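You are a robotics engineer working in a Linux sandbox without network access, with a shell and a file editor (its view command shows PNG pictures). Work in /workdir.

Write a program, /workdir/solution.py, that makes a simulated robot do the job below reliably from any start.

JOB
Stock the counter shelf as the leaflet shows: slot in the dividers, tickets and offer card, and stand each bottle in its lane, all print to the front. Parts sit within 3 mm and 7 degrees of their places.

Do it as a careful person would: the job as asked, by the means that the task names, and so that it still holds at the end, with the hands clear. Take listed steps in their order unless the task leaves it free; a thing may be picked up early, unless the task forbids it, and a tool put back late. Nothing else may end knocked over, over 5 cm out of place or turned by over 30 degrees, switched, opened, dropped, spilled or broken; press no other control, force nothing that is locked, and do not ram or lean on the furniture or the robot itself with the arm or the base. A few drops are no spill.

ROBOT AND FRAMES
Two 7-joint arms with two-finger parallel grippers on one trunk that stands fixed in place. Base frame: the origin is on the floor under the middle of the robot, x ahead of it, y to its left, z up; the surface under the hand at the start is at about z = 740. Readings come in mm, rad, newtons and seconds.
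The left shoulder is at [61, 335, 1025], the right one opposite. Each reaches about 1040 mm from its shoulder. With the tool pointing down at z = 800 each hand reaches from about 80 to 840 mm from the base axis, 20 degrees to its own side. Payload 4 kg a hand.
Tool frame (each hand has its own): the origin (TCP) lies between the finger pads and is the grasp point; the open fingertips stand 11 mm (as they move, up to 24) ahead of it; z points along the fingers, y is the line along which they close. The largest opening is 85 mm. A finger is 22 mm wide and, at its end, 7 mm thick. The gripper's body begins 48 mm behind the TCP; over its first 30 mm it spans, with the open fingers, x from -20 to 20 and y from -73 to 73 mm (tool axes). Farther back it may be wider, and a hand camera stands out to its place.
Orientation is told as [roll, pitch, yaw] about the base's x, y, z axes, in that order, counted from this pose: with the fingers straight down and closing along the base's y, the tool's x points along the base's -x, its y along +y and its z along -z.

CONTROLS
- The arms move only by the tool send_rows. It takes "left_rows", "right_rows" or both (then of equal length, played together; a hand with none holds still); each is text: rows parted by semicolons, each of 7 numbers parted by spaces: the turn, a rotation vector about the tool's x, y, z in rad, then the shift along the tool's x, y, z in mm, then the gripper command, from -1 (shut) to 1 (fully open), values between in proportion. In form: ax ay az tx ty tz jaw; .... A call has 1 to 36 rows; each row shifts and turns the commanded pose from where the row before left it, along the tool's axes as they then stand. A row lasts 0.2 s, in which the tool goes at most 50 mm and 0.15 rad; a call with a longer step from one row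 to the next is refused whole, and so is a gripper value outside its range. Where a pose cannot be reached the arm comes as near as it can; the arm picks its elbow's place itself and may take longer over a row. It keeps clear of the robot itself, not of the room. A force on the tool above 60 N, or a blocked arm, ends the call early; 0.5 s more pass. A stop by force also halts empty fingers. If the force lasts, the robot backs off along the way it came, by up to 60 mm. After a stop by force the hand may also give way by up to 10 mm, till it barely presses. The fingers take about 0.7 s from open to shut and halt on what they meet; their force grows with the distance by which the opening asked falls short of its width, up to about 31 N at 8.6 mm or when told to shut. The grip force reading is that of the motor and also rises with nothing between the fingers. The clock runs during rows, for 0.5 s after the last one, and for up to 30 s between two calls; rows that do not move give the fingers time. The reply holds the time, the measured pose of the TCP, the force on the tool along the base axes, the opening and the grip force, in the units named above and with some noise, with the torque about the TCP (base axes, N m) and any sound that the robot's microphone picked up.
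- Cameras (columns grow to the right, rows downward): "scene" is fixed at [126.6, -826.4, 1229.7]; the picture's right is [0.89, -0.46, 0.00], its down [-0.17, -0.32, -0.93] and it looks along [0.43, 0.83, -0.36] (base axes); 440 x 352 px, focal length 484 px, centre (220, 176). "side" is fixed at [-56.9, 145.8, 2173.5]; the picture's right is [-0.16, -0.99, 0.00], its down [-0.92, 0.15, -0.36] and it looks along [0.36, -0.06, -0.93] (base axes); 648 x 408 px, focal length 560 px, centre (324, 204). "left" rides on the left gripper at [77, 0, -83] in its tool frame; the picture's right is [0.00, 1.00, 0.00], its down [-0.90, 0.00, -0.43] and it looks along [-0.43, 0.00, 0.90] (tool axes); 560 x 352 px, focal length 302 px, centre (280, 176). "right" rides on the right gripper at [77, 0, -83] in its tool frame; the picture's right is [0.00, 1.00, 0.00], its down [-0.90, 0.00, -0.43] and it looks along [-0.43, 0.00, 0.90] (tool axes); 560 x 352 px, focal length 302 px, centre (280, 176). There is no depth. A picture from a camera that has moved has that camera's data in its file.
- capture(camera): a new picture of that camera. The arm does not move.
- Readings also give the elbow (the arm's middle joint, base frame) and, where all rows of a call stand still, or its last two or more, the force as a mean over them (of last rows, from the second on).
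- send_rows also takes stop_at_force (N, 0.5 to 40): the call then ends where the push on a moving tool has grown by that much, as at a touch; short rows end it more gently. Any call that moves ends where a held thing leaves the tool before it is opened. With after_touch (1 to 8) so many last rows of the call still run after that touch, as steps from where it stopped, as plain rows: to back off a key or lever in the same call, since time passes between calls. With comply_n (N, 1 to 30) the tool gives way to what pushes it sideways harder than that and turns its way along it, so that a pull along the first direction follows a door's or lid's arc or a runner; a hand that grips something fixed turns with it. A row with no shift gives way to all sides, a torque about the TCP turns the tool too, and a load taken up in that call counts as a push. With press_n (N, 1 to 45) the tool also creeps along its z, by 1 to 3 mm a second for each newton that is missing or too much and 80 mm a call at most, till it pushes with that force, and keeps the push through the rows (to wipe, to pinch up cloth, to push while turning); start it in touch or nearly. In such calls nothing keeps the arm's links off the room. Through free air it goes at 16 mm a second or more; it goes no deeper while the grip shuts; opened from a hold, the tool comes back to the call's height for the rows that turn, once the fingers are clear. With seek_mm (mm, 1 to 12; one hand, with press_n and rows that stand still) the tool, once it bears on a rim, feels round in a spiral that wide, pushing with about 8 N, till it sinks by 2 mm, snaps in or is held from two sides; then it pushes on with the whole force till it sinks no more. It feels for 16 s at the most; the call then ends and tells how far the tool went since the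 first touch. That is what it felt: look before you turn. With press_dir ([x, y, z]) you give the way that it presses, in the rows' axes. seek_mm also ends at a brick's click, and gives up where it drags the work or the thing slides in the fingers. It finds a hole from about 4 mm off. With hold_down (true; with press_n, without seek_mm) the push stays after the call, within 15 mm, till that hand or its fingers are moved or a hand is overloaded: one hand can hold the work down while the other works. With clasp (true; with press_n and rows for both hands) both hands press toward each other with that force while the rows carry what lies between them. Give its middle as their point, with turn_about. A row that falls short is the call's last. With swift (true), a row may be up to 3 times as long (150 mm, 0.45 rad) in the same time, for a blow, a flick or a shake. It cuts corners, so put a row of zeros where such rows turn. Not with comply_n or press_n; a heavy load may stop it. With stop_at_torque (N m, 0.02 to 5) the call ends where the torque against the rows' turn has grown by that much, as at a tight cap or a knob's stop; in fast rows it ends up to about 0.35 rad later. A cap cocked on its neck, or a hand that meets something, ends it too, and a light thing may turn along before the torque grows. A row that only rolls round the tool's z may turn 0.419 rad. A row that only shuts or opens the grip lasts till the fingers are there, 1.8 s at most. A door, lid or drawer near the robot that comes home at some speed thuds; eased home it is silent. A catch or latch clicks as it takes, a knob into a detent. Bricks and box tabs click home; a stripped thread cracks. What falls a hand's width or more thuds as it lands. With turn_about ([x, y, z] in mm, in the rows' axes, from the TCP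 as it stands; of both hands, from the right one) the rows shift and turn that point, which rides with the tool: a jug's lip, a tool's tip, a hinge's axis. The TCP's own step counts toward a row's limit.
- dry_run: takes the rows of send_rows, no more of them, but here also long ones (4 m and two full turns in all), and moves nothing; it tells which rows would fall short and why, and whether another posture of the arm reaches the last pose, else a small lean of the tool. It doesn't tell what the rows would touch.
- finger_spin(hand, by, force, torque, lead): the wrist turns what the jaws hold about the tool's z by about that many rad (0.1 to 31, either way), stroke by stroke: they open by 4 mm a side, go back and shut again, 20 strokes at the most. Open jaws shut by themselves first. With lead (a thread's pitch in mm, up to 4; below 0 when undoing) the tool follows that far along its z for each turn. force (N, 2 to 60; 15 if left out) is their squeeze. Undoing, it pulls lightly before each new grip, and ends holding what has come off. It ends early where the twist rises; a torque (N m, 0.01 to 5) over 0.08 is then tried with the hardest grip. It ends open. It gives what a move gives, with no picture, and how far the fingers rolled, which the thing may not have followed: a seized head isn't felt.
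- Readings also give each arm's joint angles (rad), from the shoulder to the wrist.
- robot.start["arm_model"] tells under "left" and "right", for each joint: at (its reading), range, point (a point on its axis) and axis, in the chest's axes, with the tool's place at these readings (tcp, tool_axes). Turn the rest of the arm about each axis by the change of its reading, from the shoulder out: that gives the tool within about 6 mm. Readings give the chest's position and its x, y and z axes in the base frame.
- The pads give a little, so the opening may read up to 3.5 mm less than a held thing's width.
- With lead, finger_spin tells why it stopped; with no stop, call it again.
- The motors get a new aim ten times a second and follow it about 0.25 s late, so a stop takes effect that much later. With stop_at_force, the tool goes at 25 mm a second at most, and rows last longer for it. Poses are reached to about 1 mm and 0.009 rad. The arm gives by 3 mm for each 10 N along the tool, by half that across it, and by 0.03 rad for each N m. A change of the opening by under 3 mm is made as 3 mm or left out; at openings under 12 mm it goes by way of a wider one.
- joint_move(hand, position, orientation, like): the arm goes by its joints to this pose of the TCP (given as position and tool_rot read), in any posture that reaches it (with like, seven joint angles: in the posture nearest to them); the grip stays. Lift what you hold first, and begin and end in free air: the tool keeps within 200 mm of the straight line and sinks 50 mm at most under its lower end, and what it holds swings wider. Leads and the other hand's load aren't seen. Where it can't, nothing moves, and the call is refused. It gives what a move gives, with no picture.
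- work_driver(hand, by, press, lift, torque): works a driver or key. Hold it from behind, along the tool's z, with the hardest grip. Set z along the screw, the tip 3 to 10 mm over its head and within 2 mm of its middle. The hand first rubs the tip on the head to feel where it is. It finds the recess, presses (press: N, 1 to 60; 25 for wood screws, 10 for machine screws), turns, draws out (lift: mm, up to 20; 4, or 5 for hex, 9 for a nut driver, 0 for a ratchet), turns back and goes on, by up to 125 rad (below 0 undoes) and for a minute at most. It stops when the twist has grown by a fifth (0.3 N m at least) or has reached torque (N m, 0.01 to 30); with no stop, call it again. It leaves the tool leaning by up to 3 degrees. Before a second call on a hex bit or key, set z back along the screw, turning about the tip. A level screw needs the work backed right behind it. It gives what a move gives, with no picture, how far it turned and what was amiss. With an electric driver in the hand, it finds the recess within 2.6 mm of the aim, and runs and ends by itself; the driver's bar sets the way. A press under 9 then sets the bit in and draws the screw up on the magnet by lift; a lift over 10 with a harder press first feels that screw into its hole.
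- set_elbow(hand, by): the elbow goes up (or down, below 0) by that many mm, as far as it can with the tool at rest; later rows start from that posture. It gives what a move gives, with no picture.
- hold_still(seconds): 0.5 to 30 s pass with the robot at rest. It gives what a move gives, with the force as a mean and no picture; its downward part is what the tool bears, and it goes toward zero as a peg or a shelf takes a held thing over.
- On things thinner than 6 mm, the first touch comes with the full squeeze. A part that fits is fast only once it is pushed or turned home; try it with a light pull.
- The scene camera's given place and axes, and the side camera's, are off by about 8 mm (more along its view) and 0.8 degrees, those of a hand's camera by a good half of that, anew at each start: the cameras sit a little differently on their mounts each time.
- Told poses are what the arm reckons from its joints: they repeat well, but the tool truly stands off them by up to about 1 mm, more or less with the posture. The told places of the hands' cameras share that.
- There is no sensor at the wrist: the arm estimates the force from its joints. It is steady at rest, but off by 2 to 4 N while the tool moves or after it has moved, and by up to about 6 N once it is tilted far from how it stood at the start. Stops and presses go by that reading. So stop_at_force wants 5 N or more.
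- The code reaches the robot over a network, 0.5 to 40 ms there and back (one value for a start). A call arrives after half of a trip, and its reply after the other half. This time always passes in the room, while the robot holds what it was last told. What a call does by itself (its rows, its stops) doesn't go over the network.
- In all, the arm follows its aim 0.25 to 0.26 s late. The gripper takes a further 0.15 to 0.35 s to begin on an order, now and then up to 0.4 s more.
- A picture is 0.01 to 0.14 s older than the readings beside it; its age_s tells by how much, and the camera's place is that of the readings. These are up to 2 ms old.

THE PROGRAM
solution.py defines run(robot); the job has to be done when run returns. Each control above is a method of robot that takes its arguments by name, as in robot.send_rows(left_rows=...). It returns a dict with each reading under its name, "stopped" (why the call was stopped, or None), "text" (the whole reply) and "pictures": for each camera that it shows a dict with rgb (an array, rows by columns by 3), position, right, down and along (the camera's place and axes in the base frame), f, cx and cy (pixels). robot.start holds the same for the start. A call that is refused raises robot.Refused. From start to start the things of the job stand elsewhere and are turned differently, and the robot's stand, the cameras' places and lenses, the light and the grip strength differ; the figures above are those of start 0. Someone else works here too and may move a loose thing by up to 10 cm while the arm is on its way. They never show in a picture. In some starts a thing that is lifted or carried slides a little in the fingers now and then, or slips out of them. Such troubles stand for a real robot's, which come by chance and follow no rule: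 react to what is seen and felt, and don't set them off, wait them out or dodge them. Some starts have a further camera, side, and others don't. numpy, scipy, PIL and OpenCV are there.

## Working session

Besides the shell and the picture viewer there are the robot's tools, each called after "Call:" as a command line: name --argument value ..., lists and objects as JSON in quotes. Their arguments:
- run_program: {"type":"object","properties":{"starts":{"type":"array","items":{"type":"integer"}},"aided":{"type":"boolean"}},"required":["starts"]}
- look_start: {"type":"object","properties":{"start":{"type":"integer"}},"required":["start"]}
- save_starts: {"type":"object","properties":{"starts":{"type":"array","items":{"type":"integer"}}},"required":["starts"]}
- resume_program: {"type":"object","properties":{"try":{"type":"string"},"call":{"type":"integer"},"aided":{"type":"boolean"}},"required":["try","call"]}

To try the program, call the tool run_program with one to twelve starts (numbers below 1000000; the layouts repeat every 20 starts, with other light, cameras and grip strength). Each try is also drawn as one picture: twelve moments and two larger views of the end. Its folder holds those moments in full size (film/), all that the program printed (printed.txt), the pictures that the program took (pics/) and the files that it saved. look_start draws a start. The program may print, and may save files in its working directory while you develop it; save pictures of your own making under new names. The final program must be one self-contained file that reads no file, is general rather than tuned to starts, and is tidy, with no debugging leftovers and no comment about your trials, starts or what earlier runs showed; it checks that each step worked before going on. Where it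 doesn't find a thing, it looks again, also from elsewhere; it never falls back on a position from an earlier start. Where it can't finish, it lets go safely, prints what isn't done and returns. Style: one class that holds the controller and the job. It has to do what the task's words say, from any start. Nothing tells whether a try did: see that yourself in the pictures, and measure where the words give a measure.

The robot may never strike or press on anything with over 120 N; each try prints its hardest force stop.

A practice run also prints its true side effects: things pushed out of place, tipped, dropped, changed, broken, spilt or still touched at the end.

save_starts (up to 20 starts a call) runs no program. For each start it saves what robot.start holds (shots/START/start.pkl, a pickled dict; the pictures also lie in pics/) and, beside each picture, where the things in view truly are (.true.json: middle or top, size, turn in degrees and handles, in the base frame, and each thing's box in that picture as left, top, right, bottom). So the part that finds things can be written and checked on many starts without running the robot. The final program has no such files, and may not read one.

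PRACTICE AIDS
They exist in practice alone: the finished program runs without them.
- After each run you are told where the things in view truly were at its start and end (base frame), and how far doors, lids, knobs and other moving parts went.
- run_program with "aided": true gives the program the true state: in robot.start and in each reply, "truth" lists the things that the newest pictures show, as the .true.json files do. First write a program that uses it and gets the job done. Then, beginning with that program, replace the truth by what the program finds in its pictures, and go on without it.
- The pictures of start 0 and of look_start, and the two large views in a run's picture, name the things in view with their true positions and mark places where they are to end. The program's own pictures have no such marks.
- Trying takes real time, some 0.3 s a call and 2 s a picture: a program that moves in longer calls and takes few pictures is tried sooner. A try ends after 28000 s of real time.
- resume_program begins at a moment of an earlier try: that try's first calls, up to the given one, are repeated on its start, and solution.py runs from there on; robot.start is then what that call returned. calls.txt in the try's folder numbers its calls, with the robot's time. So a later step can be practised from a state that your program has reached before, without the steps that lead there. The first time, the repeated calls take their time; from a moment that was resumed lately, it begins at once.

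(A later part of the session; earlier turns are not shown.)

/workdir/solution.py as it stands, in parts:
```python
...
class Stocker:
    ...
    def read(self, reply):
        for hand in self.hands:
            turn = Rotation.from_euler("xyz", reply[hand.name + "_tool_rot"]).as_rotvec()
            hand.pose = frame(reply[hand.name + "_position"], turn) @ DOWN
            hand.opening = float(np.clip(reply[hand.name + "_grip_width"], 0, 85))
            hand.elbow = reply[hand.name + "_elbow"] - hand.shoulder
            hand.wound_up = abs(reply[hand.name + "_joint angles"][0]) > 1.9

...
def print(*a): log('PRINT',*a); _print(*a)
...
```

Call:
run_program --starts '[109,111,112,117,123,140]' --aided true

```text
start 109: the program ran to its end; ended at 5121 s after 2031 calls; force stops 0; side effects: none; picture: runs/044_start109/film.png
truly, at the start (base frame, mm): counter shelf middle [647.0, 17.0, 827.0], turned -97.0 degrees; shelf divider middle [457.0, 176.0, 776.0], turned -95.0 degrees; shelf divider middle [495.0, 173.0, 776.0], turned -95.0 degrees; shelf divider middle [447.0, 75.0, 776.0], turned -95.0 degrees; shelf divider middle [485.0, 71.0, 776.0], turned -95.0 degrees; shelf ticket middle [468.0, -110.0, 768.0], turned -95.0 degrees; shelf ticket middle [438.0, -27.0, 768.0], turned -95.0 degrees; shelf ticket middle [509.0, -74.0, 768.0], turned -95.0 degrees; shelf ticket middle [430.0, -106.0, 768.0], turned -95.0 degrees; shelf ticket middle [475.0, -30.0, 768.0], turned -95.0 degrees; special offer card middle [528.0, 118.0, 787.0], turned -95.0 degrees; small toilet gel bottle middle [512.0, -249.0, 819.0], turned -74.0 degrees; small toilet gel bottle middle [592.0, -333.0, 819.0], turned 6.0 degrees; small floor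 cleaner bottle middle [506.0, -345.0, 819.0], turned -19.0 degrees; small floor cleaner bottle middle [682.0, -260.0, 819.0], turned -129.0 degrees; small dish liquid bottle middle [597.0, -255.0, 819.0], turned 36.0 degrees
truly, at the end (base frame, mm): counter shelf middle [647.0, 17.0, 827.0], turned -97.0 degrees; shelf divider middle [651.0, 51.0, 776.0], turned -7.0 degrees; shelf divider middle [658.0, 119.0, 776.0], turned 173.0 degrees; shelf divider middle [635.0, -84.0, 776.0], turned -7.0 degrees; shelf divider middle [642.0, -17.0, 776.0], turned -7.0 degrees; shelf ticket middle [597.0, 161.0, 768.0], turned -96.0 degrees; shelf ticket middle [590.0, 92.0, 768.0], turned -97.0 degrees; shelf ticket middle [581.0, 26.0, 768.0], turned -97.0 degrees; shelf ticket middle [565.0, -110.0, 768.0], turned -97.0 degrees; shelf ticket middle [573.0, -42.0, 768.0], turned -97.0 degrees; special offer card middle [712.0, 9.0, 940.0], turned -97.0 degrees; small toilet gel bottle middle [512.0, -249.0, 819.0], turned -74.0 degrees; small toilet gel bottle middle [592.0, -333.0, 819.0], turned 6.0 degrees; small floor cleaner bottle middle [506.0, -345.0, 819.0], turned -19.0 degrees; small floor cleaner bottle middle [682.0, -260.0, 819.0], turned -129.0 degrees; small dish liquid bottle middle [597.0, -255.0, 819.0], turned 36.0 degrees
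Setback: dropped
Setback: dropped
Setback: the fingers missed the divider 3
Setback: the fingers missed the divider 3
Setback: the fingers missed the divider 3
Setback: the fingers missed the divider 3
Setback: the fingers missed the divider 3
Setback: the fingers missed the divider 3
Setback: the fingers missed the divider 3
Setback: the fingers missed the divider 3
Setback: the fingers missed the divider 3
Setback: dropped
Setback: the fingers missed the ticket 3
Setback: the left hand has lost its part
Setback: dropped
Setback: the left hand fell short by 6 mm
Setback: the left hand fell short by 30 mm

start 111: the program ran to its end; ended at 3664 s after 1622 calls; force stops 0; side effects: none; picture: runs/044_start111/film.png
truly, at the start (base frame, mm): counter shelf middle [503.0, 23.0, 827.0], turned -87.0 degrees; shelf divider middle [306.0, 137.0, 776.0], turned -87.0 degrees; shelf divider middle [344.0, 138.0, 776.0], turned -87.0 degrees; shelf divider middle [311.0, 35.0, 776.0], turned -87.0 degrees; shelf divider middle [349.0, 37.0, 776.0], turned -87.0 degrees; shelf ticket middle [358.0, -145.0, 768.0], turned -87.0 degrees; shelf ticket middle [316.0, -67.0, 768.0], turned -87.0 degrees; shelf ticket middle [394.0, -104.0, 768.0], turned -87.0 degrees; shelf ticket middle [320.0, -147.0, 768.0], turned -87.0 degrees; shelf ticket middle [354.0, -65.0, 768.0], turned -87.0 degrees; special offer card middle [385.0, 89.0, 787.0], turned -87.0 degrees; small toilet gel bottle middle [414.0, -263.0, 819.0], turned -65.0 degrees; small toilet gel bottle middle [507.0, -351.0, 819.0], turned 115.0 degrees; small floor cleaner bottle middle [413.0, -369.0, 819.0], turned 11.0 degrees; small floor cleaner bottle middle [584.0, -249.0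, 819.0], turned -120.0 degrees; small dish liquid bottle middle [499.0, -256.0, 819.0], turned 45.0 degrees
truly, at the end (base frame, mm): counter shelf middle [503.0, 23.0, 827.0], turned -87.0 degrees; shelf divider middle [287.0, 155.0, 776.0], turned -87.0 degrees; shelf divider middle [497.0, 125.0, 776.0], turned 3.0 degrees; shelf divider middle [292.0, 53.0, 776.0], turned -87.0 degrees; shelf divider middle [329.0, 55.0, 776.0], turned 93.0 degrees; shelf ticket middle [429.0, 154.0, 768.0], turned -87.0 degrees; shelf ticket middle [435.0, 87.0, 768.0], turned -87.0 degrees; shelf ticket middle [439.0, 19.0, 768.0], turned -87.0 degrees; shelf ticket middle [445.0, -117.0, 768.0], turned -87.0 degrees; shelf ticket middle [443.0, -48.0, 768.0], turned -87.0 degrees; special offer card middle [393.0, 11.0, 754.0], turned -84.0 degrees; small toilet gel bottle middle [414.0, -263.0, 819.0], turned -65.0 degrees; small toilet gel bottle middle [507.0, -351.0, 819.0], turned 115.0 degrees; small floor cleaner bottle middle [413.0, -369.0, 819.0], turned 11.0 degrees; small floor cleaner bottle middle [584.0, -249.0, 819.0], turned -120.0 degrees; small dish liquid bottle middle [499.0, -256.0, 819.0], turned 45.0 degrees
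Setback: the rack is not to be seen
Setback: dropped
Setback: dropped
Setback: the left hand has lost its part
Setback: the left hand has lost its part
Setback: the right hand has lost its part
Setback: the right hand has lost its part
Setback: the left hand met something at the divider 3
Setback: dropped
Setback: dropped
Setback: the right hand has lost its part
Stopped, as there were too many setbacks. Not done: divider, divider, divider, card.

start 112: the program ran to its end; ended at 766 s after 410 calls; force stops 0; side effects: none; picture: runs/044_start112/film.png
truly, at the start (base frame, mm): counter shelf middle [576.0, -69.0, 827.0], turned -88.0 degrees; shelf divider middle [385.0, 119.0, 776.0], turned -96.0 degrees; shelf divider middle [423.0, 115.0, 776.0], turned -96.0 degrees; shelf divider middle [374.0, 18.0, 776.0], turned -96.0 degrees; shelf divider middle [412.0, 14.0, 776.0], turned -96.0 degrees; shelf ticket middle [393.0, -167.0, 768.0], turned -96.0 degrees; shelf ticket middle [364.0, -84.0, 768.0], turned -96.0 degrees; shelf ticket middle [435.0, -132.0, 768.0], turned -96.0 degrees; shelf ticket middle [355.0, -163.0, 768.0], turned -96.0 degrees; shelf ticket middle [402.0, -88.0, 768.0], turned -96.0 degrees; special offer card middle [455.0, 60.0, 787.0], turned -96.0 degrees; small toilet gel bottle middle [424.0, -311.0, 819.0], turned -73.0 degrees; small toilet gel bottle middle [504.0, -411.0, 819.0], turned 107.0 degrees; small floor cleaner bottle middle [419.0, -407.0, 819.0], turned -18.0 degrees; small floor cleaner bottle middle [589.0, -328.0, 819.0], turned 56.0 degrees; small dish liquid bottle middle [509.0, -315.0, 819.0], turned 37.0 degrees
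truly, at the end (base frame, mm): counter shelf middle [576.0, -69.0, 827.0], turned -88.0 degrees; shelf divider middle [578.0, -171.0, 776.0], turned 2.0 degrees; shelf divider middle [577.0, -104.0, 776.0], turned 2.0 degrees; shelf divider middle [575.0, -36.0, 776.0], turned 2.0 degrees; shelf divider middle [573.0, 33.0, 776.0], turned 2.0 degrees; shelf ticket middle [505.0, 64.0, 768.0], turned -88.0 degrees; shelf ticket middle [508.0, -3.0, 768.0], turned -88.0 degrees; shelf ticket middle [509.0, -72.0, 768.0], turned -88.0 degrees; shelf ticket middle [514.0, -208.0, 768.0], turned -88.0 degrees; shelf ticket middle [511.0, -140.0, 768.0], turned -88.0 degrees; special offer card middle [642.0, -67.0, 940.0], turned -88.0 degrees; small toilet gel bottle middle [424.0, -311.0, 819.0], turned -73.0 degrees; small toilet gel bottle middle [504.0, -411.0, 819.0], turned 107.0 degrees; small floor cleaner bottle middle [419.0, -407.0, 819.0], turned -18.0 degrees; small floor cleaner bottle middle [589.0, -328.0, 819.0], turned 56.0 degrees; small dish liquid bottle middle [509.0, -315.0, 819.0], turned 37.0 degrees
Setback: dropped

start 117: the program ran to its end; ended at 747 s after 419 calls; force stops 0; side effects: none; picture: runs/044_start117/film.png
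truly, at the start (base frame, mm): counter shelf middle [477.0, 80.0, 827.0], turned -97.0 degrees; shelf divider middle [262.0, 223.0, 776.0], turned -88.0 degrees; shelf divider middle [300.0, 224.0, 776.0], turned -88.0 degrees; shelf divider middle [265.0, 121.0, 776.0], turned -88.0 degrees; shelf divider middle [303.0, 122.0, 776.0], turned -88.0 degrees; shelf ticket middle [309.0, -60.0, 768.0], turned -88.0 degrees; shelf ticket middle [268.0, 19.0, 768.0], turned -88.0 degrees; shelf ticket middle [346.0, -19.0, 768.0], turned -88.0 degrees; shelf ticket middle [271.0, -61.0, 768.0], turned -88.0 degrees; shelf ticket middle [306.0, 20.0, 768.0], turned -88.0 degrees; special offer card middle [340.0, 174.0, 787.0], turned -88.0 degrees; small toilet gel bottle middle [333.0, -183.0, 819.0], turned -69.0 degrees; small toilet gel bottle middle [419.0, -278.0, 819.0], turned 111.0 degrees; small floor cleaner bottle middle [337.0, -292.0, 819.0], turned 22.0 degrees; small floor cleaner bottle middle [503.0, -181.0, 819.0], turned -124.0 degrees; small dish liquid bottle middle [418.0, -182.0, 819.0], turned 41.0 degrees
truly, at the end (base frame, mm): counter shelf middle [477.0, 80.0, 827.0], turned -97.0 degrees; shelf divider middle [465.0, -21.0, 776.0], turned 173.0 degrees; shelf divider middle [488.0, 182.0, 776.0], turned -7.0 degrees; shelf divider middle [472.0, 47.0, 776.0], turned -7.0 degrees; shelf divider middle [481.0, 114.0, 776.0], turned -7.0 degrees; shelf ticket middle [429.0, 223.0, 768.0], turned -97.0 degrees; shelf ticket middle [420.0, 156.0, 768.0], turned -97.0 degrees; shelf ticket middle [411.0, 89.0, 768.0], turned -97.0 degrees; shelf ticket middle [394.0, -48.0, 768.0], turned -97.0 degrees; shelf ticket middle [403.0, 20.0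, 768.0], turned -97.0 degrees; special offer card middle [542.0, 73.0, 940.0], turned -97.0 degrees; small toilet gel bottle middle [333.0, -183.0, 819.0], turned -69.0 degrees; small toilet gel bottle middle [419.0, -278.0, 819.0], turned 111.0 degrees; small floor cleaner bottle middle [337.0, -292.0, 819.0], turned 22.0 degrees; small floor cleaner bottle middle [503.0, -181.0, 819.0], turned -124.0 degrees; small dish liquid bottle middle [418.0, -182.0, 819.0], turned 41.0 degrees
Setback: dropped
Setback: dropped

start 123: the program ran to its end; ended at 1068 s after 549 calls; force stops 0; side effects: none; picture: runs/044_start123/film.png
truly, at the start (base frame, mm): counter shelf middle [519.0, -35.0, 827.0], turned -77.0 degrees; shelf divider middle [303.0, 84.0, 776.0], turned -86.0 degrees; shelf divider middle [341.0, 87.0, 776.0], turned -86.0 degrees; shelf divider middle [310.0, -18.0, 776.0], turned -86.0 degrees; shelf divider middle [348.0, -15.0, 776.0], turned -86.0 degrees; shelf ticket middle [361.0, -196.0, 768.0], turned -86.0 degrees; shelf ticket middle [317.0, -119.0, 768.0], turned -86.0 degrees; shelf ticket middle [396.0, -154.0, 768.0], turned -86.0 degrees; shelf ticket middle [323.0, -199.0, 768.0], turned -86.0 degrees; shelf ticket middle [355.0, -117.0, 768.0], turned -86.0 degrees; special offer card middle [382.0, 39.0, 787.0], turned -86.0 degrees; small toilet gel bottle middle [386.0, -336.0, 819.0], turned -68.0 degrees; small toilet gel bottle middle [475.0, -429.0, 819.0], turned 112.0 degrees; small floor cleaner bottle middle [396.0, -450.0, 819.0], turned 86.0 degrees; small floor cleaner bottle middle [556.0, -329.0, 819.0], turned -123.0 degrees; small dish liquid bottle middle [455.0, -310.0, 819.0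], turned -140.0 degrees
truly, at the end (base frame, mm): counter shelf middle [519.0, -35.0, 827.0], turned -77.0 degrees; shelf divider middle [541.0, -134.0, 776.0], turned 13.0 degrees; shelf divider middle [496.0, 64.0, 776.0], turned 13.0 degrees; shelf divider middle [527.0, -68.0, 776.0], turned -167.0 degrees; shelf divider middle [513.0, -2.0, 776.0], turned 13.0 degrees; shelf ticket middle [425.0, 82.0, 768.0], turned -77.0 degrees; shelf ticket middle [439.0, 17.0, 768.0], turned -77.0 degrees; shelf ticket middle [455.0, -49.0, 768.0], turned -77.0 degrees; shelf ticket middle [485.0, -182.0, 768.0], turned -78.0 degrees; shelf ticket middle [470.0, -116.0, 768.0], turned -77.0 degrees; special offer card middle [584.0, -21.0, 940.0], turned -77.0 degrees; small toilet gel bottle middle [386.0, -336.0, 819.0], turned -68.0 degrees; small toilet gel bottle middle [475.0, -429.0, 819.0], turned 112.0 degrees; small floor cleaner bottle middle [396.0, -450.0, 819.0], turned 86.0 degrees; small floor cleaner bottle middle [556.0, -329.0, 819.0], turned -123.0 degrees; small dish liquid bottle middle [455.0, -310.0, 819.0], turned -140.0 degrees
Setback: dropped
Setback: dropped

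start 140: the program ran to its end; ended at 1323 s after 658 calls; force stops 0; side effects: none; picture: runs/044_start140/film.png
truly, at the start (base frame, mm): counter shelf middle [577.0, 26.0, 827.0], turned 85.0 degrees; shelf divider middle [340.0, 150.0, 776.0], turned -84.0 degrees; shelf divider middle [377.0, 155.0, 776.0], turned -84.0 degrees; shelf divider middle [351.0, 49.0, 776.0], turned -84.0 degrees; shelf divider middle [388.0, 53.0, 776.0], turned -84.0 degrees; shelf ticket middle [408.0, -128.0, 768.0], turned -84.0 degrees; shelf ticket middle [362.0, -52.0, 768.0], turned -84.0 degrees; shelf ticket middle [441.0, -84.0, 768.0], turned -84.0 degrees; shelf ticket middle [370.0, -132.0, 768.0], turned -84.0 degrees; shelf ticket middle [399.0, -48.0, 768.0], turned -84.0 degrees; special offer card middle [421.0, 108.0, 787.0], turned -84.0 degrees; small toilet gel bottle middle [452.0, -243.0, 819.0], turned -64.0 degrees; small toilet gel bottle middle [547.0, -329.0, 819.0], turned 116.0 degrees; small floor cleaner bottle middle [463.0, -338.0, 819.0], turned -9.0 degrees; small floor cleaner bottle middle [621.0, -224.0, 819.0], turned -119.0 degrees; small dish liquid bottle middle [546.0, -216.0, 819.0], turned -130.0 degrees
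truly, at the end (base frame, mm): counter shelf middle [577.0, 26.0, 827.0], turned 85.0 degrees; shelf divider middle [586.0, 128.0, 776.0], turned 175.0 degrees; shelf divider middle [580.0, 60.0, 776.0], turned 176.0 degrees; shelf divider middle [574.0, -8.0, 776.0], turned 175.0 degrees; shelf divider middle [569.0, -76.0, 776.0], turned 175.0 degrees; shelf ticket middle [631.0, -115.0, 768.0], turned 85.0 degrees; shelf ticket middle [637.0, -47.0, 768.0], turned 85.0 degrees; shelf ticket middle [643.0, 21.0, 768.0], turned 86.0 degrees; shelf ticket middle [654.0, 157.0, 768.0], turned 85.0 degrees; shelf ticket middle [648.0, 88.0, 768.0], turned 85.0 degrees; special offer card middle [510.0, 32.0, 940.0], turned 85.0 degrees; small toilet gel bottle middle [452.0, -243.0, 819.0], turned -64.0 degrees; small toilet gel bottle middle [547.0, -329.0, 819.0], turned 116.0 degrees; small floor cleaner bottle middle [463.0, -338.0, 819.0], turned -9.0 degrees; small floor cleaner bottle middle [621.0, -224.0, 819.0], turned -119.0 degrees; small dish liquid bottle middle [546.0, -216.0, 819.0], turned -130.0 degrees
Setback: dropped
Setback: dropped
Setback: the ticket 3 is not as it was
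Setback: dropped
Setback: dropped
```

```bash
cd /workdir && export OMP_NUM_THREADS=1 OPENBLAS_NUM_THREADS=1 && python build.py final && wc solution.py && grep -n "truth\|DEV\|open(\|pickle\|imwrite" solution.py | head -20; python -c "import ast;ast.parse(open('solution.py').read());print('ok')"; cat build.py
```

```text
 1595 11119 91446 solution.py
ok
import sys
parts=['a_head','b_init','b_see','c_move','d_job']+([] if 'final' in sys.argv else ['z_dev'])
s=''.join(open(f'src/{p}.py').read() for p in parts)
for a in sys.argv[1:]:
    if a!='final': s+=open(f'src/x_{a}.py').read()
open('solution.py','w').write(s)
compile(s,'solution.py','exec')
import dis,builtins
def codes(c):
    yield c
    for k in c.co_consts:
        if hasattr(k,'co_code'): yield from codes(k)
top=compile(s,'solution.py','exec'); ins=[(c,i) for c in codes(top) for i in dis.get_instructions(c)]
known={i.argval for c,i in ins if i.opname in('STORE_NAME','STORE_GLOBAL') and c is top}|set(dir(builtins))
for c,i in ins:
    if i.opname=='LOAD_GLOBAL' and i.argval not in known: print('UNDEFINED',i.argval,c.co_name)
```

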